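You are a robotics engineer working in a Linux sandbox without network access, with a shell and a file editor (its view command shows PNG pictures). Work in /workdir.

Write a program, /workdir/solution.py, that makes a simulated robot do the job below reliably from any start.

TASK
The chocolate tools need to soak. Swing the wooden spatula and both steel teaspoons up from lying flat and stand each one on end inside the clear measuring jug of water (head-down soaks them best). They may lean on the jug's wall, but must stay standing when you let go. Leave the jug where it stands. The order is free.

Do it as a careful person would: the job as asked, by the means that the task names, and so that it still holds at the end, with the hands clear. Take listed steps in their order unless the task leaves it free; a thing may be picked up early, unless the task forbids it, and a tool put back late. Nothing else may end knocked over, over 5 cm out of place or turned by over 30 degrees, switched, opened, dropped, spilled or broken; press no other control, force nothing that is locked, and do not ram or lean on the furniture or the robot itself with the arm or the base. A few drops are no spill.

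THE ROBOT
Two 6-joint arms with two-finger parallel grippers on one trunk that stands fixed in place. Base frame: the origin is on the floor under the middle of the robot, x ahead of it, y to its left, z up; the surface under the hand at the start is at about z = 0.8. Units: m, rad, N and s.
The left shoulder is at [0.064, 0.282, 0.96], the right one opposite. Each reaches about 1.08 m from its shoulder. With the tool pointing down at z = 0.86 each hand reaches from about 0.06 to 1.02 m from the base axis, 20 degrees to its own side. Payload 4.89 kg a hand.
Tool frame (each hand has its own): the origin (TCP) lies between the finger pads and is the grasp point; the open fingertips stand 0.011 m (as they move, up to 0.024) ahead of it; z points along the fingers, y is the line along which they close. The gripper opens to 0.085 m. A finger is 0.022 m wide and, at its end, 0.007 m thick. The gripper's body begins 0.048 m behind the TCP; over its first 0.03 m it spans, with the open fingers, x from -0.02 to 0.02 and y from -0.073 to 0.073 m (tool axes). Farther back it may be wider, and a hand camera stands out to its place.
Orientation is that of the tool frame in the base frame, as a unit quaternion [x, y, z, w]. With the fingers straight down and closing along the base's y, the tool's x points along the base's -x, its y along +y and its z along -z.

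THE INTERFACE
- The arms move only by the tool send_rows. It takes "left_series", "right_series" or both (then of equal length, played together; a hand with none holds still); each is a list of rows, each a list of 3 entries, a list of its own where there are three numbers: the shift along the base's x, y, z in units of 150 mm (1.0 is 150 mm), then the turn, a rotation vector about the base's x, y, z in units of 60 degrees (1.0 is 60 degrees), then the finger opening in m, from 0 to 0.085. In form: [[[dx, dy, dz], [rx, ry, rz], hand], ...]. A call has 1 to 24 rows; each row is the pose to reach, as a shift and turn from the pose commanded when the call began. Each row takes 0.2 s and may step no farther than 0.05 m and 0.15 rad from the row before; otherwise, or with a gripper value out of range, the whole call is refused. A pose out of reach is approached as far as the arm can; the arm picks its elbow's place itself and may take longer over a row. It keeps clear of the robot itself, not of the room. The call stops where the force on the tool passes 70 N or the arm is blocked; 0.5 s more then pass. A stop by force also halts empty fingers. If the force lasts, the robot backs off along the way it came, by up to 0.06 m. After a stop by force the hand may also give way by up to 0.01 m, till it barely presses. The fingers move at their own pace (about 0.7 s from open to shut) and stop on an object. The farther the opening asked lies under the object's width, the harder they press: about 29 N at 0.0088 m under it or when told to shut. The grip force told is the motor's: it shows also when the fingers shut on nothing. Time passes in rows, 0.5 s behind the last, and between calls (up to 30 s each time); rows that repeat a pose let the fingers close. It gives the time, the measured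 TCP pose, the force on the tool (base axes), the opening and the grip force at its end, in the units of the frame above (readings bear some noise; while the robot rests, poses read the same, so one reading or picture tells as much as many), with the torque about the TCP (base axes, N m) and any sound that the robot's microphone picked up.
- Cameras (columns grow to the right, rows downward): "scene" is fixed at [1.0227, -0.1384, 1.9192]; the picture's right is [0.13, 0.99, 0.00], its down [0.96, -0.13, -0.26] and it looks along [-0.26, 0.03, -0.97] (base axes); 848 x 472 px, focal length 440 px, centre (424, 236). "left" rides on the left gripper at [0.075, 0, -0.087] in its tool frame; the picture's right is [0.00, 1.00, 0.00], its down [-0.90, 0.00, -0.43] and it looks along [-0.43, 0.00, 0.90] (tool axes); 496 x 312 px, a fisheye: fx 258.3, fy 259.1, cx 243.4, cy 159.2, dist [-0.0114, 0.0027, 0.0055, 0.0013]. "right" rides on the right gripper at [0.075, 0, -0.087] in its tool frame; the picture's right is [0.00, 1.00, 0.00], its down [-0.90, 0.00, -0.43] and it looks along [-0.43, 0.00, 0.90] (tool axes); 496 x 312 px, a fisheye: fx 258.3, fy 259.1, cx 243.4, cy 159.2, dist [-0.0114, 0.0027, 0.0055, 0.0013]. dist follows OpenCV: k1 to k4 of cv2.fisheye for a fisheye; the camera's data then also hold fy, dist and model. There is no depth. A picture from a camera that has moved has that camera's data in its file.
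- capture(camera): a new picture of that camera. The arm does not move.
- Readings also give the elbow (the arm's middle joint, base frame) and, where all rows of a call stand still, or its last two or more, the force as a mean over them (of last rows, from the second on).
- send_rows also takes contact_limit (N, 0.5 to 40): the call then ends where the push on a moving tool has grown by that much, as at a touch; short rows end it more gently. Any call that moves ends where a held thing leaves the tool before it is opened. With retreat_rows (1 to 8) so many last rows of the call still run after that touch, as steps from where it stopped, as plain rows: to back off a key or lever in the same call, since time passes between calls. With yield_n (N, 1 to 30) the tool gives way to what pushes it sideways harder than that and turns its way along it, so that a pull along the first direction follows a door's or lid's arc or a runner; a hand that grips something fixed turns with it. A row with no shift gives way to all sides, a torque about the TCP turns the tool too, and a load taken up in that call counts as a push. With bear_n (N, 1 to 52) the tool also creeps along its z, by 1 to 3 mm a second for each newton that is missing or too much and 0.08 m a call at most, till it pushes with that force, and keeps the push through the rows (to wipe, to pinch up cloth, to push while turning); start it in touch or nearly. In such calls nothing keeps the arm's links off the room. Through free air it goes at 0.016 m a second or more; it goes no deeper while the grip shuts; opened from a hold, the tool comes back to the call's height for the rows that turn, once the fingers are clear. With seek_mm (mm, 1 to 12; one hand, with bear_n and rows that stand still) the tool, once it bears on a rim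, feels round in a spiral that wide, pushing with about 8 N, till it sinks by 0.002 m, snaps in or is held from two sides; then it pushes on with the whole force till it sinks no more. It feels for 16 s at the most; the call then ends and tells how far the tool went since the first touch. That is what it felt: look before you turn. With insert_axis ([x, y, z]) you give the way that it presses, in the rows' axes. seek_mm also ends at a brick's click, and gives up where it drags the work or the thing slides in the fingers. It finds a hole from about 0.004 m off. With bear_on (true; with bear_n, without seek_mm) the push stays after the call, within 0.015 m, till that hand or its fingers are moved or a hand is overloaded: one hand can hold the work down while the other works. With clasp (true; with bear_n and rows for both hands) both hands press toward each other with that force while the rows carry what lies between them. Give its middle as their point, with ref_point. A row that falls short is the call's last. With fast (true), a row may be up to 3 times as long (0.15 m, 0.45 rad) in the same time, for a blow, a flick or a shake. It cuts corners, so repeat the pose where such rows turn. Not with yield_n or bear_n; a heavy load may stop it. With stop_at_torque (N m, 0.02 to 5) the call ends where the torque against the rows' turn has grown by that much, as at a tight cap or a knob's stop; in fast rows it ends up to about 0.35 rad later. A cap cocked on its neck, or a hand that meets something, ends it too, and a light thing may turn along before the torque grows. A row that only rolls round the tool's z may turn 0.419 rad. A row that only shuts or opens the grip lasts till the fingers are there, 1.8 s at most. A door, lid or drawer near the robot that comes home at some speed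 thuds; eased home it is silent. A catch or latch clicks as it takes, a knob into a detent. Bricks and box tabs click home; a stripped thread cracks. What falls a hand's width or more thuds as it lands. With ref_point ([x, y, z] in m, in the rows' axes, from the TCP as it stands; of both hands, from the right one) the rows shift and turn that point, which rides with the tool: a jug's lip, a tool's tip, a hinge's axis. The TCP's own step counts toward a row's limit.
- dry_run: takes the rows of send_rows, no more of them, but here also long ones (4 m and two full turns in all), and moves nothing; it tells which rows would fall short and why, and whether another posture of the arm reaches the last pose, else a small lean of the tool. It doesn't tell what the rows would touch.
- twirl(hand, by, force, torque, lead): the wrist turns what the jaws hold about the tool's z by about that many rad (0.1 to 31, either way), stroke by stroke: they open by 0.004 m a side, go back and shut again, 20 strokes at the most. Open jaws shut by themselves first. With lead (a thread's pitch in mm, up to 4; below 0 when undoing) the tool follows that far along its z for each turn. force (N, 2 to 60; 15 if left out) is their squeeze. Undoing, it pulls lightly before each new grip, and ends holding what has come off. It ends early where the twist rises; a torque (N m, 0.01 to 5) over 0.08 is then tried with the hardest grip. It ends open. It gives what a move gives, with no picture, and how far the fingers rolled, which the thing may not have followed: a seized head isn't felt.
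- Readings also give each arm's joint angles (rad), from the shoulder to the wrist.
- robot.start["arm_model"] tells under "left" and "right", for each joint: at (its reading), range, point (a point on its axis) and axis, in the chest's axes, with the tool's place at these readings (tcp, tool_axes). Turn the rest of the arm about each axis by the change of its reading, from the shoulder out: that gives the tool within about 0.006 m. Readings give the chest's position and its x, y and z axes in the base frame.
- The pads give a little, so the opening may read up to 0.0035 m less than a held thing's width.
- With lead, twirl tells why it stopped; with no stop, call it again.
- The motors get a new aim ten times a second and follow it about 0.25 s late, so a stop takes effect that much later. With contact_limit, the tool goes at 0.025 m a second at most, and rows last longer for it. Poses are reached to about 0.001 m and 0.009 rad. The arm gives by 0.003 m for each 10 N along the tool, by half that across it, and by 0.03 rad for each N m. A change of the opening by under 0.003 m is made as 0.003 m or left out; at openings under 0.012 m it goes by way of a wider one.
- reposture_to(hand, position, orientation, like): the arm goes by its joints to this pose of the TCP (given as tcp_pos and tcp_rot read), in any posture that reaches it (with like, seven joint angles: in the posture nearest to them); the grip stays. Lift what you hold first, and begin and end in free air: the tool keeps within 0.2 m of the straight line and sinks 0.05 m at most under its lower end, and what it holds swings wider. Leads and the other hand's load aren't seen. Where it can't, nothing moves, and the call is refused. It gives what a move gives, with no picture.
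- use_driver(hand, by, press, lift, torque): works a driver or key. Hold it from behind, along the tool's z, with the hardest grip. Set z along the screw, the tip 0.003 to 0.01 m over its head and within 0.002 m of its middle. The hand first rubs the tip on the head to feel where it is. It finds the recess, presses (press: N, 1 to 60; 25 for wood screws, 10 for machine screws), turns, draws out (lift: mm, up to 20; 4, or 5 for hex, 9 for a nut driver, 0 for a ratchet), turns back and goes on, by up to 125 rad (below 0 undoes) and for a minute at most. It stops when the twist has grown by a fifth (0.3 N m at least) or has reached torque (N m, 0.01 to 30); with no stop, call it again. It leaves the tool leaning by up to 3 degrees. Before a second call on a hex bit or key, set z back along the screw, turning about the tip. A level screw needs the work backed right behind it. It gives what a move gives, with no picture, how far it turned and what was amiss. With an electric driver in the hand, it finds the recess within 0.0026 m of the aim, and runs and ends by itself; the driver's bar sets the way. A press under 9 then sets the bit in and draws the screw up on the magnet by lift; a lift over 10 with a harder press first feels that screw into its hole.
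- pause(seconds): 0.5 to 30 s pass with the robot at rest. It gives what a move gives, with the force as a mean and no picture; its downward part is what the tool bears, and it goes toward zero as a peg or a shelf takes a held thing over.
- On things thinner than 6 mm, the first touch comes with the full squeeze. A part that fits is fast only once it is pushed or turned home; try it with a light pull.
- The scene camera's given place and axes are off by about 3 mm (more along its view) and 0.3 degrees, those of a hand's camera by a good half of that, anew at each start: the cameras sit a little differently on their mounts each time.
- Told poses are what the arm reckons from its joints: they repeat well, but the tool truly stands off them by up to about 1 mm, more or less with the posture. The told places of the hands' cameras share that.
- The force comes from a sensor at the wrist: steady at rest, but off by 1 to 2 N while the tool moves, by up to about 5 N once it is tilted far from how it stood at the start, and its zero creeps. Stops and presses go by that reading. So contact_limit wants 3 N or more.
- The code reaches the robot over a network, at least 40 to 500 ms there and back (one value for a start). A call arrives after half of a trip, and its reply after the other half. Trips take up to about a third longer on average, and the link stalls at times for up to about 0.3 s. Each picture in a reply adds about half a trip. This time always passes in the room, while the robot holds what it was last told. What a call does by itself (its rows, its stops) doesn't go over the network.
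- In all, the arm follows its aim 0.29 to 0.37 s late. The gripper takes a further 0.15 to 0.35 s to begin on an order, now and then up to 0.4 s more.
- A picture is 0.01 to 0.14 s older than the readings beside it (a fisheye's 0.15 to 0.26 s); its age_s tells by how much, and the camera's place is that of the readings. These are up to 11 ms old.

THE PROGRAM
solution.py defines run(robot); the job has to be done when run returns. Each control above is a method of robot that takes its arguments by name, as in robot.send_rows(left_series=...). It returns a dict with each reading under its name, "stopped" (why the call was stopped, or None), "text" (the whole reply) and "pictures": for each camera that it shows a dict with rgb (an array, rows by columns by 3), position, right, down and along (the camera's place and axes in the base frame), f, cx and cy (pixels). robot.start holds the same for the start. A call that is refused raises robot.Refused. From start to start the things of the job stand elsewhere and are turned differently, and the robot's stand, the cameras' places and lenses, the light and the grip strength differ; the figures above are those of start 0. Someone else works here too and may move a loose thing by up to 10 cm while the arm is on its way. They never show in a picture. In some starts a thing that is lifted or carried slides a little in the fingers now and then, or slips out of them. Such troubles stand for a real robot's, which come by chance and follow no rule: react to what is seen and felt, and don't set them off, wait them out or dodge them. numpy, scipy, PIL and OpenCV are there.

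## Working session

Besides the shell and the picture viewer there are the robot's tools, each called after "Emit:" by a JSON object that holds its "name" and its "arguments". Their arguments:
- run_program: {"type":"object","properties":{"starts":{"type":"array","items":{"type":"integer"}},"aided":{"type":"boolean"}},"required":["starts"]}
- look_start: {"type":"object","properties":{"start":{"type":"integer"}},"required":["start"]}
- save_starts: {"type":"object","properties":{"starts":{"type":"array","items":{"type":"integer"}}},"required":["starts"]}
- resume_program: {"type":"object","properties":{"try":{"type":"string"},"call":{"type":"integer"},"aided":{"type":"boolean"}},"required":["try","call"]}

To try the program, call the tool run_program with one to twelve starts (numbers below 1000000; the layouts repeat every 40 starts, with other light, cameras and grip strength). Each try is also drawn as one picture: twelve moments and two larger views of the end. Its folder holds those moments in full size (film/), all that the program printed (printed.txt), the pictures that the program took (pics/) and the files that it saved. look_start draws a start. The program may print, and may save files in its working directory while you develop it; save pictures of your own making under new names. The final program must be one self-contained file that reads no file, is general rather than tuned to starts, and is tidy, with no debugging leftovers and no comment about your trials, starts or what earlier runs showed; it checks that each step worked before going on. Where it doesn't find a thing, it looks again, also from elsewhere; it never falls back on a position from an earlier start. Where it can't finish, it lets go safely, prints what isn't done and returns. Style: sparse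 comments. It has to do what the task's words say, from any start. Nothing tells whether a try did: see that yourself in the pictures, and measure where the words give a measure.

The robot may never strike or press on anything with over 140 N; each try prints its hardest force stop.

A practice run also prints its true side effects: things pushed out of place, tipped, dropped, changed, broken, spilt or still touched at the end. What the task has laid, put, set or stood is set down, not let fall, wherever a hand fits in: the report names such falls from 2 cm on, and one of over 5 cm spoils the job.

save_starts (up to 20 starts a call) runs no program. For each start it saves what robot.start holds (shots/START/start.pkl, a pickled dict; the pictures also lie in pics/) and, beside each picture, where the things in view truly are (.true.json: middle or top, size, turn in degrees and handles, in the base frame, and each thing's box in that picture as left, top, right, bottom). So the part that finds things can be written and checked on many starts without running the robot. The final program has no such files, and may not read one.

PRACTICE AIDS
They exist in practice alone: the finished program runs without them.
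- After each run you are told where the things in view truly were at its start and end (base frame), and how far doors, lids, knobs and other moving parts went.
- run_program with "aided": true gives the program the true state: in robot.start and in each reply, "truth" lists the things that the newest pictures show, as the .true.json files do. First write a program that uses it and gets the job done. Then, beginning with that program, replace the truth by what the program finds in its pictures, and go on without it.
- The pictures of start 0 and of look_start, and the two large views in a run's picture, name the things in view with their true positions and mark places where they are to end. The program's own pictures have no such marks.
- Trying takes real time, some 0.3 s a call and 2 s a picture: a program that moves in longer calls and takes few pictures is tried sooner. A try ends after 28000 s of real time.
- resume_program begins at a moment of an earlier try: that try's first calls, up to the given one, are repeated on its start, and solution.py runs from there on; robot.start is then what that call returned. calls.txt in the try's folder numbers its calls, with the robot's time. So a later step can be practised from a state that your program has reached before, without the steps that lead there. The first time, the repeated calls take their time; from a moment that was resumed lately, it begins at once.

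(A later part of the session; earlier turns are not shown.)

```bash
cd /workdir; ls; ls dev dev/src runs; wc -l dev/src/*.py; cat dev/build.sh; cat dev/src/a_head.py dev/src/b_see.py
```

```text
__pycache__
dev
pics
runs
shots
solution.py
start0
dev:
build.sh
cam.py
data.py
dbg.py
evalplan.py
evalsee.py
featview.py
fit_held.py
held_data.py
inhand.py
kin.py
lib.py
m0.png
m12.png
m16.png
m4.png
m8.png
mont.py
o1
p1.txt
p2.txt
sheet.py
show.py
src
src_v1
story.py
t1.py
t2.py
t3.py
z.png
z2.png
zoom.py

dev/src:
a_head.py
b_see.py
c_arm.py
d_plan.py
e_job.py
z_debug.py

runs:
002_start0
003_start0
007_start4
008_start4
009_start4
010_start0
010_start1
010_start2
010_start3
011_start1
011_start2
011_start3
011_start4
011_start5
011_start6
011_start7
011_start8
  124 dev/src/a_head.py
  225 dev/src/b_see.py
  204 dev/src/c_arm.py
  259 dev/src/d_plan.py
  265 dev/src/e_job.py
  118 dev/src/z_debug.py
 1195 total
#!/bin/bash
cd /workdir/dev
if [ "$1" = final ]; then cat src/[a-y]_*.py > ../solution.py; else cat src/[a-z]_*.py > ../solution.py; fi
python -m py_compile ../solution.py && wc -l ../solution.py
"""Stand the wooden spatula and both teaspoons head-down in the measuring jug.

Each tool is pinched by its handle with the hand leaning toward the head, swung upright and
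lowered until it touches the jug's floor. A tool that cannot be pinched that way where it
lies is first laid on a bare spot nearer the robot.
"""
from collections import Counter
from contextlib import suppress
from dataclasses import dataclass
from functools import cache, partial
from itertools import chain, product

import cv2
import numpy as np
from scipy import ndimage
from scipy.spatial.transform import Rotation

UP = np.array([0.0, 0.0, 1.0])
TABLE = 0.8
COMPASS = np.radians(np.arange(0, 360, 3))

JUG_FLOOR, JUG_WATER, JUG_RIM = TABLE + 0.006, TABLE + 0.05, TABLE + 0.145
BASE_RADIUS, WATER_RADIUS, RIM_RADIUS = 0.047, 0.049, 0.0595


def heading(angle):
    angle = np.asarray(angle, float)
    return np.stack([np.cos(angle), np.sin(angle), np.zeros_like(angle)], -1)


def wrap(angle):
    return (angle + np.pi) % (2 * np.pi) - np.pi


def grid(*axes):
    return np.array(list(product(*axes)), float)


def span(half, step):
    return np.arange(-round(half / step), round(half / step) + 1) * step


def level_axes(yaw):
    along = heading(yaw)
    return np.stack([along, np.cross(UP, along), np.broadcast_to(UP, along.shape)], -1)


def carried(position, axes, points):
    """Points of a moving frame, for any number of its poses."""
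    return np.asarray(position)[..., None, :] + points @ np.swapaxes(axes, -1, -2)


class Shape:
    """A flat-lying tool: half width and height along its axis, with the head toward +x."""

    def __init__(self, name, colour, trust, profile, parts):
        self.name, self.colour, self.trust, self.parts = name, colour, trust, parts
        self.stations, self.widths, self.heights = np.array(profile).T / 1000
        self.end = self.stations[-1]
        self.tip = np.array([self.end, 0, self.heights[-1]])
        along = np.linspace(-self.end, self.end, round(2 * self.end / 0.01) + 1)
        self.points = np.array([[u, side * self.width(u), self.height(u)] for u in along for side in (-1, 1)])

    def width(self, u):
        return np.interp(u, self.stations, self.widths)

    def height(self, u):
        return np.interp(u, self.stations, self.heights)

    @cache
    def outline(self, start=-1, stop=1):
        """Evenly spaced points round the tool's edge, the edge's direction at each, and points just outside."""
        side = np.column_stack([self.stations, self.widths])
        corners = np.vstack([side, side[::-1] * [1, -1], side[:1]])
        way = np.concatenate([[0], np.cumsum(np.linalg.norm(np.diff(corners, axis=0), axis=1))])
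        marks = np.linspace(0, way[-1], 160, endpoint=False)
        u, v = (np.interp(marks, way, c) for c in corners.T)
        angles = np.arctan2(np.roll(v, -1) - np.roll(v, 1), np.roll(u, -1) - np.roll(u, 1))
        keep = (u >= start) & (u < stop)
        points = np.column_stack([u, v, self.height(u)])[keep]
        return points, angles[keep], points + 0.016 * heading(angles[keep] + np.pi / 2)

    @cache
    def patch(self, start, stop, blur):
        """Points on and around a stretch of the tool, and how far the tool covers each."""
        reach = self.width(np.linspace(start, stop, 20)).max() + 0.008
        u, v = grid(np.linspace(start, stop, 28), np.linspace(-reach, reach, 19)).T
        inside = np.minimum(self.width(u) - np.abs(v), self.end - np.abs(u))
        return np.column_stack([u, v, self.height(u)]), np.clip(0.5 + inside / blur, 0, 1)


SPOON = Shape("teaspoon", "steel", 0.6,
              [(-70, 2, 2), (-66, 4.5, 2), (-55, 4.6, 1), (-45, 4.4, 2), (-30, 3.7, 4.5), (-10, 2.7, 9),
               (10, 2, 12), (22, 2.3, 13), (27, 8, 12), (35, 13, 11), (45, 14.5, 11), (57, 12.5, 11),
               (66, 7, 11), (70, 1, 11)],
              [(-0.088, -0.035), (-0.035, 0.02), (0.018, 0.08)])
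SPATULA = Shape("spatula", "red", 0.25,
                [(-148.5, 2, 7), (-143, 6.5, 7), (-135, 7.5, 7), (-125, 6.5, 7), (-115, 5, 6), (70, 5, 6),
                 (78, 7, 6), (100, 26, 6), (110, 28, 6), (143, 26, 6), (148.5, 15, 6)],
                [(-0.162, -0.06), (-0.06, 0.07), (0.07, 0.162)])


@dataclass
class Lying:
    shape: Shape
    position: np.ndarray
    yaw: float
    score: float = 1.0


@dataclass
class Jug:
    position: np.ndarray
    score: float = 1.0
    votes: np.ndarray = None

    @property
    def yaw(self):
        return COMPASS[np.argmax(self.votes)]


def apart(a, b):
    return np.linalg.norm(a.position - b.position)


# ---------------------------------------------------------------- seeing

def project(picture, points):
    """Pixel coordinates of base-frame points."""
    d = (points - picture["position"]) @ np.array([picture["right"], picture["down"], picture["along"]]).T
    if picture.get("model") == "fisheye":
        off = np.hypot(d[..., 0], d[..., 1]) + 1e-9
        angle = np.arctan2(off, d[..., 2])
        scale = angle * np.polyval([*picture["dist"][::-1], 1], angle ** 2) / off
    else:
        scale = 1 / np.maximum(d[..., 2], 1e-3)
    return np.stack([picture["cx"] - 0.5 + picture["f"] * scale * d[..., 0],
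                     picture["cy"] - 0.5 + picture.get("fy", picture["f"]) * scale * d[..., 1]], -1)


def pixels(image, uv, outside=0):
    uv = uv.astype(np.float32)
    return cv2.remap(image, uv[..., 0], uv[..., 1], cv2.INTER_LINEAR, borderValue=outside)


def silhouette(picture, centres, radii):
    """The pixels that these balls cover."""
    mask = np.zeros(picture["rgb"].shape[:2], np.uint8)
    depths = (centres - picture["position"]) @ np.array(picture["along"])
    for pixel, depth, radius in zip(project(picture, centres), depths, radii):
        if depth > 1.3 * radius:
            cv2.circle(mask, tuple(int(c) for c in pixel), int(picture["f"] * radius / depth) + 2, 1, -1)
    return mask > 0


def correlation(values, model, shrink=0.01):
    """Row-wise correlation with a model over the values that are not NaN, shrunk where they vary little."""
    seen = np.isfinite(values)
    count = np.maximum(seen.sum(-1, keepdims=True), 1)
    a = np.where(seen, values - np.nansum(values, -1, keepdims=True) / count, 0)
    b = seen * (model - (seen * model).sum(-1, keepdims=True) / count)
    spread = np.sqrt(((a * a).sum(-1) + shrink * count[..., 0]) * ((b * b).sum(-1) + 1e-6))
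    return (a * b).sum(-1) / spread


def climb(score, start, steps, rounds):
    """Pattern search with shrinking steps."""
    best, steps = np.array(start, float), np.array(steps, float)
    pattern = grid(*[(-1, -0.5, 0, 0.5, 1)] * len(best))
    for _ in range(rounds):
        trials = best + pattern * steps
        values = score(trials)
        best, steps = trials[values.argmax()], steps * 0.6
    return best, values.max()


def channels(rgb):
    """Lightness, yellowness and redness."""
    r, g, b = np.moveaxis(np.log(rgb.astype(np.float32) + 8), -1, 0)
    return np.array([(r + g + b) / 3, (r + g) / 2 - b, r - g - 0.25 * (g - b)])


class TopView:
    """A picture laid flat on the table, with maps of its edges and of how it differs from bare wood."""

    def __init__(self, picture, low, high, cell, hidden=None):
        self.camera, self.low, self.cell = np.array(picture["position"]), np.array(low[:2], float), cell
        x, y = np.meshgrid(np.arange(low[0], high[0], cell), np.arange(low[1], high[1], cell), indexing="ij")
        self.places = np.stack([x, y, np.full_like(x, TABLE)], -1)
        self.pixel = max(cell, np.linalg.norm(self.places.mean((0, 1)) - self.camera) / picture["f"])
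        uv = project(picture, self.places)
        shown = np.ones(picture["rgb"].shape[:2], np.float32) if hidden is None else np.float32(~hidden)
        self.seen = ndimage.binary_erosion(pixels(shown, uv) > 0.99, iterations=3)
        self.rgb = pixels(picture["rgb"], uv)
        self.colour = channels(self.rgb)
        wood = channels(self.background(0.11))
        self.light, self.yellow, self.red = self.colour - wood
        steel = np.maximum(-self.yellow / np.maximum(wood[1], 0.12), -1.1 * self.light - 0.15)
        self.maps = {"steel": self.masked(np.clip(steel, 0, 0.9)), "red": self.masked(np.clip(12 * self.red, -0.6, 1.2))}
        self.grey = self.masked(self.smooth(-self.colour[1] - 0.5 * self.colour[0], max(0.0015, self.pixel) / 2))
        self.edges = self.edge_field()
        self.busy = np.float32(np.clip(3 * np.maximum(np.abs(self.yellow), 0.4 * np.abs(self.light)) - 0.2, 0, 1) * self.seen)

    def masked(self, values):
        return np.where(self.seen, values, np.nan).astype(np.float32)

    def smooth(self, values, size):
        return cv2.GaussianBlur(np.nan_to_num(values), (0, 0), size / self.cell)

    def background(self, size):
        step = max(1, round(size / self.cell / 30))
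        small = self.rgb[::step, ::step].copy()
        seen = self.seen[::step, ::step]
        if seen.any():
            small[~seen] = np.median(small[seen], 0)
        return cv2.resize(cv2.medianBlur(small, round(size / self.cell / step) | 1), self.rgb.shape[1::-1])

    def edge_field(self):
        """Cosine and sine of twice the edge direction, faded where there is only grain."""
        gx, gy = np.gradient([weight * self.smooth(c, 0.5 * self.pixel)
                              for weight, c in zip((1, 1, 2), self.colour)], axis=(1, 2))
        xx, yy, xy = (self.smooth((a * b).sum(0), 0.6 * self.pixel) for a, b in ((gx, gx), (gy, gy), (gx, gy)))
        grain = np.percentile((xx + yy)[self.seen], 25) if self.seen.any() else 1.0
        return np.array([yy - xx, -2 * xy]) / (xx + yy + 5 * grain + 1e-12) * self.seen

    def on_table(self, points):
        """Where the camera sees these points against the table."""
        ray = points - self.camera
        return self.camera[:2] + ray[..., :2] * (TABLE - self.camera[2]) / np.minimum(ray[..., 2:], -1e-3)

    def at(self, values, points, outside=np.nan):
        cells = ((self.on_table(points) - self.low) / self.cell)[..., ::-1]
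        return pixels(values, cells.reshape(-1, cells.shape[-2], 2), outside).reshape(cells.shape[:-1])

    def edge_match(self, points, angles):
        cos, sin = (self.at(field.astype(np.float32), points, 0) for field in self.edges)
        return (cos * np.cos(2 * angles) + sin * np.sin(2 * angles)).mean(-1)

    def outline_search(self, points, angles, beside, yaws, count):
        """The best poses (x, y, yaw) of an outline anywhere in the view."""
        level, step = points[:, 2].mean(), round(0.004 / self.cell)
        scale = (self.camera[2] - TABLE) / (self.camera[2] - TABLE - level)
        fields = [self.smooth(field, 0.002)[::step, ::step].astype(np.float32) for field in self.edges]
        weights = np.concatenate([1.5 - np.cos(angles) ** 8, 0.7 * (np.cos(angles) ** 8 - 1.5)])
        points, angles = np.vstack([points, beside]), np.tile(angles, 2)
        half = int(np.linalg.norm(points[:, :2], axis=1).max() * scale / (step * self.cell)) + 2
        best, best_yaw = np.full(fields[0].shape, -np.inf), np.zeros(fields[0].shape)
        for yaw in yaws:
            cells = np.rint((points @ level_axes(yaw).T)[:, :2] * scale / (step * self.cell)).astype(int) + half
            score = 0
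            for field, wave in zip(fields, (np.cos, np.sin)):
                kernel = np.zeros((2 * half + 1, 2 * half + 1), np.float32)
                np.add.at(kernel, tuple(cells.T), wave(2 * (angles + yaw)) * weights)
                score = score + cv2.filter2D(field, -1, kernel, borderType=cv2.BORDER_CONSTANT)
            best_yaw[score > best] = yaw
            best = np.maximum(best, score)
        top = best == ndimage.maximum_filter(best, 7)
        order = np.argsort(-best[top])[:count]
        places = self.camera[:2] + (self.places[::step, ::step][top][order, :2] - self.camera[:2]) / scale
        return np.column_stack([places, best_yaw[top][order]])

    def part_match(self, shape, part, position, axes, unseen):
        """How well a stretch of a tool shows at each of these poses; what is out of view counts as given."""
        (edge, angles, beside), (patch, cover) = shape.outline(*part), shape.patch(*part, 1.7 * self.pixel)
        colours = self.at(self.maps[shape.colour], carried(position, axes, patch))
        share = np.isfinite(colours).mean(-1)
        edges = self.edge_match(carried(position, axes, edge), angles + np.arctan2(axes[:, 1, :1], axes[:, 0, :1]))
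        match = ((1 - shape.trust) * np.minimum(edges / np.maximum(share, 0.3), 1) + shape.trust * correlation(colours, cover)
                 - 0.4 * self.at(self.busy, carried(position, axes, beside), 0.3).mean(-1))
        weight = np.minimum(1, 1.6 * share)
        return weight * match + (1 - weight) * unseen

    def tool_match(self, shape, poses):
        frames = np.column_stack([poses[:, :2], np.full(len(poses), TABLE)]), level_axes(poses[:, 2])
        each = [self.part_match(shape, part, *frames, unseen) for part, unseen in zip(shape.parts, (0.3, 0.3, 0.0))]
        return 0.35 * np.mean(each, 0) + 0.35 * np.min(each, 0) + 0.3 * each[-1]

    def find_tools(self, shape, count=80):
        """Tools of one shape, the best match first."""
        score = partial(self.tool_match, shape)
        poses = self.outline_search(*shape.outline(), np.arange(0, 2 * np.pi, 0.007 / shape.end), count)
        nudges = grid((0,), (-0.002, 0, 0.002), np.array([-0.0025, 0, 0.0025, np.pi * shape.end]) / shape.end)
        trials = np.array([pose + np.column_stack([nudges[:, 1:2] * heading(pose[2] + np.pi / 2)[:2], nudges[:, 2]])
                           for pose in poses])
        values = np.array([score(trial) for trial in trials])
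        found = []
        for i in np.argsort(-values.max(1))[:8]:
            pose = trials[i, values[i].argmax()]
            pose, value = climb(score, pose, (0.005, 0.005, 0.004 / shape.end), 5)
            found.append(Lying(shape, np.array([*pose[:2], TABLE]), wrap(pose[2]), value))
        found.sort(key=lambda tool: -tool.score)
        return [tool for i, tool in enumerate(found) if all(apart(tool, other) > 0.02 for other in found[:i])]

    def circle_match(self, places, radius, level, contrast):
        """How clearly a level circle shows about each place, greyer inside than out."""
        angles = np.linspace(0, 2 * np.pi, 90, endpoint=False)
        ring, width = heading(angles), max(0.0015, self.pixel)
        centre = np.column_stack([places, np.full(len(places), level)])[:, None]
        inner, outer = (self.at(self.grey, centre + ring * (radius + side * width)) for side in (-1, 1))
        step = np.nan_to_num(np.tanh((inner - outer) / contrast)).mean(1)
        return (step + self.edge_match(centre + ring * radius, angles + np.pi / 2)) / 2

    def water_match(self, places):
        return self.circle_match(places, WATER_RADIUS, JUG_WATER, 0.1)

    def find_jug(self):
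        """The place at which both the water's edge and the rim show best."""
        def score(places):
            water, rim = self.water_match(places), self.circle_match(places, RIM_RADIUS, JUG_RIM, 0.05)
            return 0.4 * water + 0.2 * rim + 0.4 * np.minimum(water, rim)

        angles = np.linspace(0, 2 * np.pi, 90, endpoint=False)
        edge = heading(angles) * WATER_RADIUS + (JUG_WATER - TABLE) * UP
        places = self.outline_search(edge, angles + np.pi / 2, edge - 0.025 * heading(angles), [0], 40)[:, :2]
        place, value = max((climb(score, place, (0.006, 0.006), 5) for place in places[np.argsort(-score(places))[:6]]),
                           key=lambda found: found[1])
        position = np.array([*place, TABLE])
        return Jug(position, value, self.handle_votes(position))

    def behind(self, jug, points, radius):
        """Which of these places on the table the jug covers in the picture."""
        centres = self.on_table(jug.position + np.linspace(0, JUG_RIM - TABLE, 4)[:, None] * UP)
        return np.linalg.norm(points[..., None, :2] - centres, axis=-1).min(-1) < radius

    def handle_votes(self, position):
        """For each direction, how clearly the jug's handle shows there as a bar with two edges."""
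        bar = np.array([[r, 0, 0.132] for r in np.arange(0.066, 0.094, 0.002)])
        strip = [carried(position, level_axes(COMPASS), bar + [0, v, 0]) for v in (-0.015, -0.009, 0, 0.009, 0.015)]
        grey = self.masked(self.smooth(-self.colour[1], 0.0025))
        left, middle, right = (self.at(grey, points) for points in strip[::2])
        paler = np.nan_to_num(np.tanh((2 * middle - left - right - 0.7 * np.abs(left - right)) / 0.15)).mean(1)
        edges = np.minimum(*(self.edge_match(points, COMPASS[:, None]) for points in strip[1::2]))
        return paler + edges

    def front_edge(self, before):
        """The table's near edge: the clearest long step from floor to wood in front of a given x."""
        step = np.diff(self.smooth(self.colour[0] + 2 * self.colour[1], 0.003), axis=0)
        step = np.sort(np.where(self.seen[1:] & self.seen[:-1], np.abs(step), 0), axis=1)
        strength = step[:, step.shape[1] // 2:step.shape[1] * 3 // 4].mean(1)
        x = self.places[1:, 0, 0]
        return x[np.where(x < before - 0.04, strength, -1).argmax()]

    def clutter(self):
        """Places that are not bare wood."""
        light, yellow, red = self.colour - channels(self.background(0.3))
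        odd = ((np.abs(self.yellow) > 0.13) | (np.abs(self.light) > 0.22) | (np.abs(self.red) > 0.08)
               | (yellow < -0.2) | (light < -0.5))
        return ndimage.binary_closing(odd & self.seen, iterations=2)
```

```bash
cd /workdir; cat dev/src/c_arm.py
```

```text
# ---------------------------------------------------------------- the arms

UPPER_ARM, FOREARM, WRIST_OFFSET, WRIST_LINK, TOOL_LENGTH = 0.425, 0.392, 0.134, 0.1, 0.2422
PAD_HALF = 0.011
WIDE = 0.085
CAMERA_PLACE, CAMERA_PITCH = np.array([0.075, 0, -0.087]), 0.445


class Interrupted(Exception):
    """A step did not go as planned."""


def dot(a, b):
    return (a * b).sum(-1)


def tool_axes(yaw, tilt):
    """Fingers down with the camera toward yaw, then leaning toward yaw by tilt."""
    yaw, tilt = np.broadcast_arrays(yaw, tilt)
    sin, cos = np.sin(tilt)[..., None], np.cos(tilt)[..., None]
    x, z = cos * heading(yaw) + sin * UP, sin * heading(yaw) - cos * UP
    return np.stack([x, np.cross(z, x), z], -1)


def fingertip(opening):
    """How far the fingertips stand ahead of the TCP."""
    return np.sqrt(0.0575 ** 2 - (opening / 2 - 0.0057) ** 2) - 0.033


@cache
def hand_points(opening, step):
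    """Points along the outer edges of the fingers, their links and the camera, in tool axes."""
    gap, tip = opening / 2, fingertip(opening)
    edges = [[(x, gap + 0.0075, tip), (x, gap + 0.012, tip - 0.008), (x, gap + 0.013, tip - 0.037)]
             for x in (-PAD_HALF, PAD_HALF)]
    edges += [[(x, gap + 0.028, tip - 0.044), (x, 0.063 + gap / 4, -0.068), (x, 0.042, -0.095)]
              for x in (-0.0135, 0.0135)]
    edges += [[(x, gap + 0.012, tip - 0.04), (x, 0.02, -0.08)] for x in (-0.0195, 0.0195)]
    edges += [[(-0.056, 0.018, -0.083), (-0.056, 0.018, -0.12)],
              [(0.062, 0.016, -0.095), (0.087, 0.016, -0.082), (0.103, 0.016, -0.105)]]
    points = np.vstack([np.linspace(a, b, int(np.linalg.norm(np.subtract(a, b)) / step) + 2)
                        for edge in edges for a, b in zip(edge, edge[1:])])
    points = np.unique(points.round(5), axis=0)
    return np.vstack([points, points * [1, -1, 1]])


class Arm:
    LINK_RADIUS = 0.048

    def __init__(self, robot, side, readings):
        self.robot, self.side, self.readings = robot, side, readings
        model = robot.start["arm_model"][side]
        self.sign = 1 if side == "left" else -1
        self.base = np.add(robot.start["chest position"], model["point"][0])
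        self.limits = np.delete(model["range"], 2, axis=0)
        self.opening = WIDE
        self.failures = Counter()
        self.home = self.solve(self.base + 0.46 * heading(self.sign * 0.4) + 0.22 * UP,
                               tool_axes(np.pi + self.sign * 0.7, 0.0))

    @property
    def position(self):
        return np.array(self.readings[self.side + "_tcp_pos"])

    @property
    def axes(self):
        return Rotation.from_quat(self.readings[self.side + "_tcp_rot"]).as_matrix()

    @property
    def gap(self):
        return self.readings[self.side + "_finger_gap"]

    @property
    def holds(self):
        return self.opening == 0 and self.gap > 0.001

    @property
    def joints(self):
        joints = self.solve(self.position, self.axes)
        return joints if np.isfinite(joints).all() else np.delete(self.readings[self.side + "_joint angles"], 2)

    def solve(self, position, axes):
        """Joint angles in the elbow-up posture; NaN out of reach."""
        x, z = axes[..., 0], axes[..., 2]
        wrist = position - TOOL_LENGTH * z - self.base
        with np.errstate(invalid="ignore", divide="ignore"):
            pan = (np.arctan2(wrist[..., 1], wrist[..., 0])
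                   + self.sign * np.arcsin(WRIST_OFFSET / np.hypot(wrist[..., 0], wrist[..., 1])))
            out, across = heading(pan), heading(pan + np.pi / 2)
            link = np.cross(z, across)
            link = link / np.linalg.norm(link, axis=-1, keepdims=True)
            far, high = dot(wrist - WRIST_LINK * link, out), (wrist - WRIST_LINK * link)[..., 2]
            elbow = np.arccos((far ** 2 + high ** 2 - UPPER_ARM ** 2 - FOREARM ** 2) / (2 * UPPER_ARM * FOREARM))
            shoulder = np.arctan2(far, high) - np.arctan2(FOREARM * np.sin(elbow), UPPER_ARM + FOREARM * np.cos(elbow))
            return np.stack([-self.sign * pan, shoulder, elbow,
                             shoulder + elbow + np.arctan2(link[..., 2], dot(link, out)),
                             np.arccos(-self.sign * dot(z, across)),
                             self.sign * np.arctan2(dot(np.cross(link, x), z), -dot(link, x))], -1)

    def posture(self, joints):
        """The TCP's position and axes, and points along the links from the elbow to the palm."""
        pan, shoulder, elbow, pitch, yaw, roll = np.moveaxis(joints[..., None], -2, 0)
        out, across = heading(-self.sign * pan[..., 0]), heading(np.pi / 2 - self.sign * pan[..., 0])
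        bend = self.base + UPPER_ARM * (np.sin(shoulder) * out + np.cos(shoulder) * UP)
        first = bend + FOREARM * (np.sin(shoulder + elbow) * out + np.cos(shoulder + elbow) * UP)
        second = first - self.sign * WRIST_OFFSET * across
        link = np.cos(pitch - shoulder - elbow) * out + np.sin(pitch - shoulder - elbow) * UP
        third = second + WRIST_LINK * link
        z = np.sin(yaw) * np.cross(across, link) - self.sign * np.cos(yaw) * across
        x = self.sign * np.sin(roll) * np.cross(z, link) - np.cos(roll) * link
        stretches = ((bend, first, 15), (first + self.sign * 0.015 * across, second, 6),
                     (second - 0.02 * link, third, 5), (third - 0.02 * z, third + 0.125 * z, 6))
        links = np.concatenate([np.linspace(a, b, n, axis=-2) for a, b, n in stretches], -2)
        return third + TOOL_LENGTH * z, np.stack([x, np.cross(z, x), z], -1), links

    def balls(self):
        """Centres and radii of balls that cover the arm as it stands."""
        gap, tip = self.gap / 2, fingertip(min(self.gap, WIDE))
        finger = np.vstack([np.linspace([0, gap + 0.005, tip - 0.005, 0.013], [0, gap + 0.007, tip - 0.035, 0.014], 7),
                            np.linspace([0, gap + 0.013, tip - 0.043, 0.018], [0, 0.04 + gap / 4, -0.07, 0.018], 6)])
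        hand = np.vstack([finger, finger * [1, -1, 1, 1], [0, 0, -0.08, 0.045], [0.08, 0, -0.1, 0.035]])
        links = self.posture(self.joints)[2]
        return (np.vstack([carried(self.position, self.axes, hand[:, :3]), links]),
                np.concatenate([hand[:, 3], np.full(len(links), 0.06)]))

    def strain(self, joints):
        """A cost that grows toward joint limits and singular postures; infinite past them."""
        room = np.minimum(joints - self.limits[:, 0], self.limits[:, 1] - joints).min(-1)
        elbow, wrist = joints[..., 2], np.sin(joints[..., 4])
        fits = (room > 0.03) & (elbow > 0.16) & (elbow < 2.4) & (wrist > 0.3) & (joints[..., 3] > 0.6)
        cost = (2 * np.maximum(0, 0.15 - room) + 2 * np.maximum(0, 0.55 - elbow) + np.maximum(0, 0.6 - wrist))
        return np.where(fits, cost, np.inf)

    def paths(self, goal):
        """Paths of joint angles to a goal, ever more arched: first with the TCP on a straight course, then swinging."""
        start, share = self.joints, np.linspace(0, 1, 81)[:, None]
        here, there = self.posture(np.array([start, goal]))[0]
        for straight, arch, ramp in product((True, False), (0, 0.08, 0.16, 0.25, 0.4, 0.6), (0.35, 0.12)):
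            rise = arch * (1 - np.clip(1 - np.minimum(share, 1 - share) / ramp, 0, 1) ** 2)
            along = share if ramp > 0.2 else np.clip((share - 0.06) / 0.88, 0, 1)
            path = start + along * (goal - start) - rise * [0, 1, 0, 1, 0, 0]
            if not straight:
                yield path
                continue
            path = self.solve(here + along * (there - here) + 0.6 * rise * UP, self.posture(path)[1])
            if np.isfinite(self.strain(path[1:])).all() and np.abs(np.diff(path, axis=0)).max() < 0.15:
                yield path

    def send(self, positions, axes, opening=None, **options):
        """Play poses as rows; gives the reason of a stop, or None."""
        self.opening = self.opening if opening is None else opening
        for first in range(0, len(positions), 24):
            shifts = (np.array(positions[first:first + 24]) - self.position) / 0.15
            turns = Rotation.from_matrix(np.array(axes[first:first + 24]) @ self.axes.T).as_rotvec() / (np.pi / 3)
            rows = [[shift.tolist(), turn.tolist(), float(self.opening)] for shift, turn in zip(shifts, turns)]
            self.readings.update(self.robot.send_rows(**{self.side + "_series": rows}, **options))
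            if self.readings["stopped"]:
                return self.readings["stopped"]
        return None

    def arrive(self, stop, position):
        if stop or np.linalg.norm(self.position - position) > 0.01:
            raise Interrupted(f"the {self.side} hand did not arrive ({stop or 'out of reach'})")

    def line(self, position, axes=None, opening=None, step=0.03, **options):
        start, turned = self.position, self.axes
        turn = np.zeros(3) if axes is None else Rotation.from_matrix(axes @ turned.T).as_rotvec()
        count = int(max(np.linalg.norm(position - start) / step, np.linalg.norm(turn) / 0.1)) + 1
        shares = np.arange(1, count + 1)[:, None] / count
        return self.send(start + shares * (position - start), Rotation.from_rotvec(shares * turn).as_matrix() @ turned,
                         opening, **options)

    def move(self, position, axes=None, opening=None, step=0.03):
        self.arrive(self.line(position, axes, opening, step), position)

    def feel(self, position, step, force=4):
        """Move slowly toward a place; gives whether something was touched on the way."""
        stop = self.line(position, step=step, contact_limit=force)
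        if stop and "force on the tool changed" not in stop:
            raise Interrupted(f"the {self.side} hand was stopped ({stop})")
        return bool(stop)

    def grip(self, opening):
        self.send([self.position], [self.axes], opening)

    def pinch(self):
        """Shut the fingers, drawing back as their tips move out."""
        while self.opening > 0.036:
            opening = self.opening - 0.008
            self.move(self.position - (fingertip(opening) - fingertip(self.opening)) * self.axes[:, 2], opening=opening)
        self.grip(0.0)

    def follow(self, path, opening=None):
        """Go along a dense path of joint angles, easing in and out."""
        positions, axes, _ = self.posture(path)
        turns = Rotation.from_matrix(axes[1:] @ np.swapaxes(axes[:-1], 1, 2)).magnitude()
        way = np.cumsum([0, *np.maximum(np.linalg.norm(np.diff(positions, axis=0), axis=1) / 0.04, turns / 0.115)])
        paces = np.ones(int(way[-1]) + 2)
        paces[[0, -1]] = 0.5
        marks = np.cumsum(paces) * way[-1] / paces.sum()
        positions, axes, _ = self.posture(np.column_stack([np.interp(marks, way, joint) for joint in path.T]))
        self.arrive(self.send(positions, axes, opening), positions[-1])
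```

```bash
cd /workdir; cat dev/src/d_plan.py
```

```text
# ---------------------------------------------------------------- planning

CLUTTER_TOP = TABLE + 0.065
ABOVE_JUG = (JUG_RIM - JUG_FLOOR + 0.03) * UP


@dataclass(eq=False)
class Grip:
    """The TCP's pose in the frame of a lying tool, with the lowest fingertip edge on the table at a station."""
    shape: Shape
    station: float
    tilt: float
    reverse: bool = False
    cost: float = 0.0

    def __post_init__(self):
        self.axes = tool_axes(np.pi * self.reverse, self.tilt)
        self.edge = np.array([-PAD_HALF * np.sign(self.tilt), 0, fingertip(0.01)])
        self.position = np.array([self.station, 0, 0]) - self.axes @ self.edge

    def held(self):
        return (self.shape.points - self.position) @ self.axes

    def pose(self, position, axes, skew=0.0):
        """The TCP's pose for a pose of the tool, turned by skew about the pinch."""
        turned = axes @ level_axes(skew) @ self.axes
        return position + self.station * axes[..., 0] - turned @ self.edge, turned

    def hover(self, axes):
        """The shift from the pinch to a place from which the hand's camera sees the tool."""
        height = 0.1 if self.shape is SPOON else 0.14
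        camera = self.position + self.axes @ CAMERA_PLACE + height * UP
        ahead = camera[0] * (1 if self.reverse else -1)
        near, far = camera[2] * np.tan(self.tilt - CAMERA_PITCH + np.array([-0.22, 0.22]))
        return height * UP + (ahead - np.clip(ahead, near, far)) * np.cross(UP, axes[..., 1])

    def opening(self, skew):
        """The opening that lets both fingers pass the tool."""
        position, axes = self.pose(np.zeros(3), np.eye(3), skew)
        x, y, z = ((self.shape.points - position) @ axes).T
        between = (np.abs(x) < PAD_HALF + 0.006) & (z < self.edge[2] + 0.006) & (z > -0.03)
        return max(0.03, round(2 * np.abs(y[between]).max() + 0.016, 3))


@cache
def final_grips(shape):
    """Grips from which a tool can be stood in the jug: the hand leans toward the head."""
    if shape is SPOON:
        return [Grip(shape, -0.033, np.radians(tilt)) for tilt in (51, 56)]
    return [Grip(shape, -0.035, np.radians(tilt), cost=(50 - tilt) / 60) for tilt in (30, 40, 50)]


@cache
def moving_grips(shape):
    """Grips for laying a tool down elsewhere, the cheapest near its balance point."""
    stations = (0.003, -0.012, -0.03, -0.042, -0.054) if shape is SPOON else (0.03, -0.02, -0.08)
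    grips = []
    for station, tilt, reverse in product(stations, (-40, -32, -25, -15, 0, 15, 25, 32, 40, 48, 56), (False, True)):
        head_side = (tilt > 0) != reverse
        if shape is SPOON and station > 0 and (tilt == 0 or head_side and abs(tilt) < 35):
            station -= 0.006
        flimsy = 50 * max(0, -0.03 - station) if shape is SPOON else 0
        cost = abs(tilt) / 150 + 6 * abs(station - stations[0]) + flimsy
        grips.append(Grip(shape, station, np.radians(tilt), reverse, cost))
    return grips


@dataclass
class Pick:
    arm: Arm
    grip: Grip
    skew: float
    cost: float

    def pose(self, tool):
        return self.grip.pose(tool.position, level_axes(tool.yaw), self.skew)


@dataclass
class Stand:
    """A pose of the TCP that stands the held tool on the jug's floor, leaning toward a side."""
    shape: Shape
    side: float
    position: np.ndarray
    axes: np.ndarray
    cost: float


def box_distance(*gaps):
    """Distance from a box, given the gaps along its axes; negative inside."""
    return np.sqrt(sum(np.maximum(gap, 0) ** 2 for gap in gaps)) + np.minimum(np.max(gaps, 0), 0)


class Room:
    """What the arms have to keep clear of while they go for the first of the tools, and the choices that follow."""

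    def __init__(self, view, jug, standing, tools=()):
        self.view, self.jug, self.standing = view, jug, standing
        self.front = view.front_edge(jug.position[0])
        known = (view.places[..., 0] < self.front + 0.01) | view.behind(jug, view.places, 0.075)
        flat = self.footprint(tools, 0.016)
        specks = view.clutter() & ~known & ~flat
        cores = self.way_to(~ndimage.binary_fill_holes(self.way_to(specks) < 0.011)) > 0.026
        self.to_solid = np.minimum(self.way_to(cores) - 0.018, self.way_to(~view.seen & ~known) + 0.01)
        self.to_speck = self.way_to(specks | self.footprint(tools[1:], 0.005))
        self.to_anything = np.minimum(self.to_solid, self.way_to(specks | flat))

    def footprint(self, tools, margin):
        covered = np.zeros_like(self.view.seen)
        for tool in tools:
            x, y, _ = np.moveaxis((self.view.places - tool.position) @ level_axes(tool.yaw), -1, 0)
            covered |= (np.abs(x) < tool.shape.end + margin) & (np.abs(y) < tool.shape.width(x) + margin)
        return covered

    def way_to(self, mask):
        return ndimage.distance_transform_edt(~mask) * self.view.cell

    def lookup(self, values, points):
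        cells = np.nan_to_num((points[..., :2] - self.view.low) / self.view.cell).round().astype(int)
        return values[np.clip(cells[..., 0], 0, len(values) - 1), np.clip(cells[..., 1], 0, values.shape[1] - 1)]

    def jug_distance(self, points, hollow=False):
        """Distance from the jug and from a spatula that stands in it."""
        x, y, z = np.moveaxis((points - self.jug.position) @ level_axes(self.jug.yaw), -1, 0)
        z = z + TABLE
        out = np.hypot(x, y) - np.interp(z, [TABLE, JUG_RIM], [BASE_RADIUS, RIM_RADIUS])
        parts = [box_distance(np.abs(out + 0.001) - 0.0015 if hollow else out, z - JUG_RIM),
                 box_distance(np.abs(x - 0.08) - 0.022, np.abs(y) - 0.013, z - JUG_RIM + 0.005),
                 box_distance(np.abs(x + 0.066) - 0.007, np.abs(y) - 0.02, np.abs(z - JUG_RIM + 0.015) - 0.015)]
        for other in self.standing:
            if other.shape is SPATULA:
                handle = (0.053 + 0.25 * (z - JUG_RIM))[..., None] * heading(other.side - self.jug.yaw)
                thickness = 0.008 + 0.2 * np.maximum(z - JUG_RIM, 0)
                parts.append(box_distance(np.hypot(x - handle[..., 0], y - handle[..., 1]) - thickness, z - TABLE - 0.305))
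        return np.min(parts, 0)

    def clearance(self, arm, joints, hand, hollow=False):
        """Least distance of the links and of the hand's points from the jug, and the undersides of both."""
        position, axes, links = arm.posture(joints)
        points = carried(position, axes, hand)
        return (self.jug_distance(links).min(-1) - arm.LINK_RADIUS, self.jug_distance(points, hollow).min(-1),
                links - arm.LINK_RADIUS * UP, points)

    def risk(self, points, radius):
        """The cost of bringing these points down over clutter."""
        solid = np.clip(1 + (radius - self.lookup(self.to_solid, points)) / 0.012, 0, 1)
        speck = np.clip(1 + (radius - self.lookup(self.to_speck, points)) / 0.012, 0, 1)
        depth = CLUTTER_TOP - points[..., 2]
        return (2.0 * solid * np.clip(depth / 0.03, 0, 1) + 0.3 * speck * np.clip(depth / 0.02 - 2, 0, 1)).max(-1)

    def reach_down(self, arm, grip, position, yaw, skew=0.0):
        """The cost of bringing the hand straight down onto a tool at each of these poses."""
        tcp, axes = grip.pose(position, level_axes(yaw), skew)
        joints = arm.solve(np.array([tcp, tcp + 0.04 * UP, tcp + grip.hover(axes)]), axes[None])
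        cost = arm.strain(joints).max(0) + grip.cost + 1.2 * skew ** 2 + 0.2 * abs(skew)
        fits = np.isfinite(cost)
        if not fits.any():
            return cost
        hand = hand_points(grip.opening(skew), 0.02)
        if (hand @ grip.axes[2] + grip.position[2])[hand[:, 2] < -0.03].min() < 0.012:
            return cost + np.inf
        to_links, to_hand, (links, _), (points, _) = self.clearance(arm, joints[::2, fits], hand)
        gap = np.minimum(to_links, to_hand).min(0)
        over_table = np.where(links[..., 0] > self.front - 0.04, links[..., 2], np.inf).min(1) - TABLE
        risk = np.maximum(self.risk(links, 0.035), self.risk(points, 0.0))
        cost[fits] += np.where((gap > 0.006) & (over_table > 0.015), 25 * np.maximum(0, 0.03 - gap) + risk, np.inf)
        return cost

    def picks(self, arm, tool, grips, skews):
        """For each grip that can be had, its best pick; the cheapest first."""
        found = []
        for grip in grips:
            best = Pick(arm, grip, 0.0, np.inf)
            for skew in np.radians(sorted(skews, key=abs)):
                if grip.cost + 1.2 * skew ** 2 < best.cost and grip.opening(skew) < 0.075:
                    cost = self.reach_down(arm, grip, tool.position[None], np.array([tool.yaw]), skew)[0]
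                    best = min(best, Pick(arm, grip, skew, cost + 0.6 * arm.failures[grip]), key=lambda pick: pick.cost)
            found.append(best)
        return sorted((pick for pick in found if np.isfinite(pick.cost)), key=lambda pick: pick.cost)

    def stand(self, arm, grip, blocked=()):
        """The best way to stand a held tool in the jug with its head near the wall, or None."""
        shape = grip.shape
        feet, leans, rolls = ((0.018, 0.02), (6, 8), (0,)) if shape is SPOON else ((0.02,), (9,), (0, 180))
        side, foot, lean, roll = grid(np.radians(range(0, 360, 10)), feet, np.radians(leans), np.radians(rolls)).T
        turn = Rotation.from_euler("ZYX", np.column_stack([side + np.pi, np.pi / 2 - lean, roll])).as_matrix()
        origin = self.jug.position + foot[:, None] * heading(side) + (JUG_FLOOR - TABLE) * UP - turn @ shape.tip
        position, axes = origin + turn @ grip.position, turn @ grip.axes
        joints = arm.solve(np.array([position, position + ABOVE_JUG]), axes[None])
        cost = arm.strain(joints).max(0) + 30 * (foot - min(feet)) - lean + 0.15 * (2 - np.sin(joints[0, :, 4]))
        for other in self.standing:
            cost += 2 * (np.abs(wrap(side - other.side)) - 2.1) ** 2
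        for other in blocked:
            cost += 8 * np.maximum(0, 1 - np.abs(wrap(side - other.side)))
        fits = np.isfinite(cost)
        if not fits.any():
            return None
        to_links, to_hand, _, _ = self.clearance(arm, joints[0, fits], hand_points(0.016, 0.004), hollow=True)
        cost[fits] += np.where((to_links > 0.012) & (to_hand > 0.002), 100 * np.maximum(0, 0.009 - to_hand), np.inf)
        best = np.nan_to_num(cost, nan=np.inf).argmin()
        return Stand(shape, side[best], position[best], axes[best], cost[best]) if np.isfinite(cost[best]) else None

    def spots(self, shape, near):
        """Poses on bare table, well behind its edge, with a cost for each."""
        x, y, yaw = grid(np.arange(0.08, 0.3, 0.035) + self.front, span(0.6, 0.04), np.radians(range(0, 360, 20))).T
        position = np.column_stack([x, y, np.full_like(x, TABLE)])
        points = carried(position, level_axes(yaw), shape.points)
        room = np.minimum(self.lookup(self.to_anything, points), self.jug_distance(points) - 0.04).min(1)
        inside = points[..., 0].min(1) - self.front
        cost = (15 * np.maximum(0, 0.04 - room) + 8 * np.maximum(0, 0.07 - inside)
                + 4 * np.maximum(0, x - self.front - 0.16) + 0.6 * np.linalg.norm(position - near, axis=1))
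        keep = (room > 0.015) & (inside > 0.03)
        return position[keep], yaw[keep], cost[keep]

    def plan(self, arms, tool, patience):
        """A pick and, unless it can go straight on to the jug, the pose at which to lay the tool down."""
        stands = [(arm, grip, self.stand(arm, grip)) for arm, grip in product(arms, final_grips(tool.shape))]
        finals = [(arm, grip, stand.cost) for arm, grip, stand in stands if stand]
        if not finals:
            return None, None
        options = [(pick.cost + extra, pick, None) for arm, grip, extra in finals
                   for pick in self.picks(arm, tool, [grip], (-20, -10, 0, 10, 20))]
        if not options or min(option[0] for option in options) > min(final[2] for final in finals) + patience:
            options += self.relays(arms, tool, finals, patience - 0.5)
        return min(options, key=lambda option: option[0], default=(0, None, None))[1:]

    def relays(self, arms, tool, finals, fee):
        position, yaw, cost = self.spots(tool.shape, tool.position)
        cost = cost + fee + np.min([self.reach_down(arm, grip, position, yaw) + extra for arm, grip, extra in finals], 0)
        keep = np.argsort(cost)[:400]
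        position, yaw, cost = position[keep], yaw[keep], cost[keep]
        options = []
        for arm in arms:
            for pick in self.picks(arm, tool, moving_grips(tool.shape), range(-50, 51, 10))[:8]:
                turn = np.abs(wrap(yaw - tool.yaw - pick.skew))
                total = cost + pick.cost + 0.5 * self.reach_down(arm, pick.grip, position, yaw) + 0.03 * turn
                if np.isfinite(total).any():
                    options.append((total.min(), pick, Lying(tool.shape, position[total.argmin()], yaw[total.argmin()])))
        return options

    def route(self, arm, goal, hand):
        """A path of joint angles to the goal, arched as far as it takes to pass over everything."""
        routes = []
        for path in arm.paths(goal):
            to_links, to_hand, links, points = self.clearance(arm, path, hand)
            low = np.concatenate([links, points], 1)
            height = np.where(low[..., 0] > self.front - 0.05, low[..., 2], 2.0).min(1) - CLUTTER_TOP
            gaps = np.array([to_links, to_hand, height])
            growth = np.linspace(0, 0.15, len(path))
            at_ends = np.minimum(gaps[:, :1] + growth, gaps[:, -1:] + growth[::-1])
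            routes.append(((gaps - np.minimum(0.024, at_ends - 0.002)).min(), path))
            if routes[-1][0] >= 0:
                return path
        shortfall, path = max(routes, key=lambda route: route[0])
        if shortfall < -0.012:
            raise Interrupted(f"no clear way for the {arm.side} arm")
        return path
```

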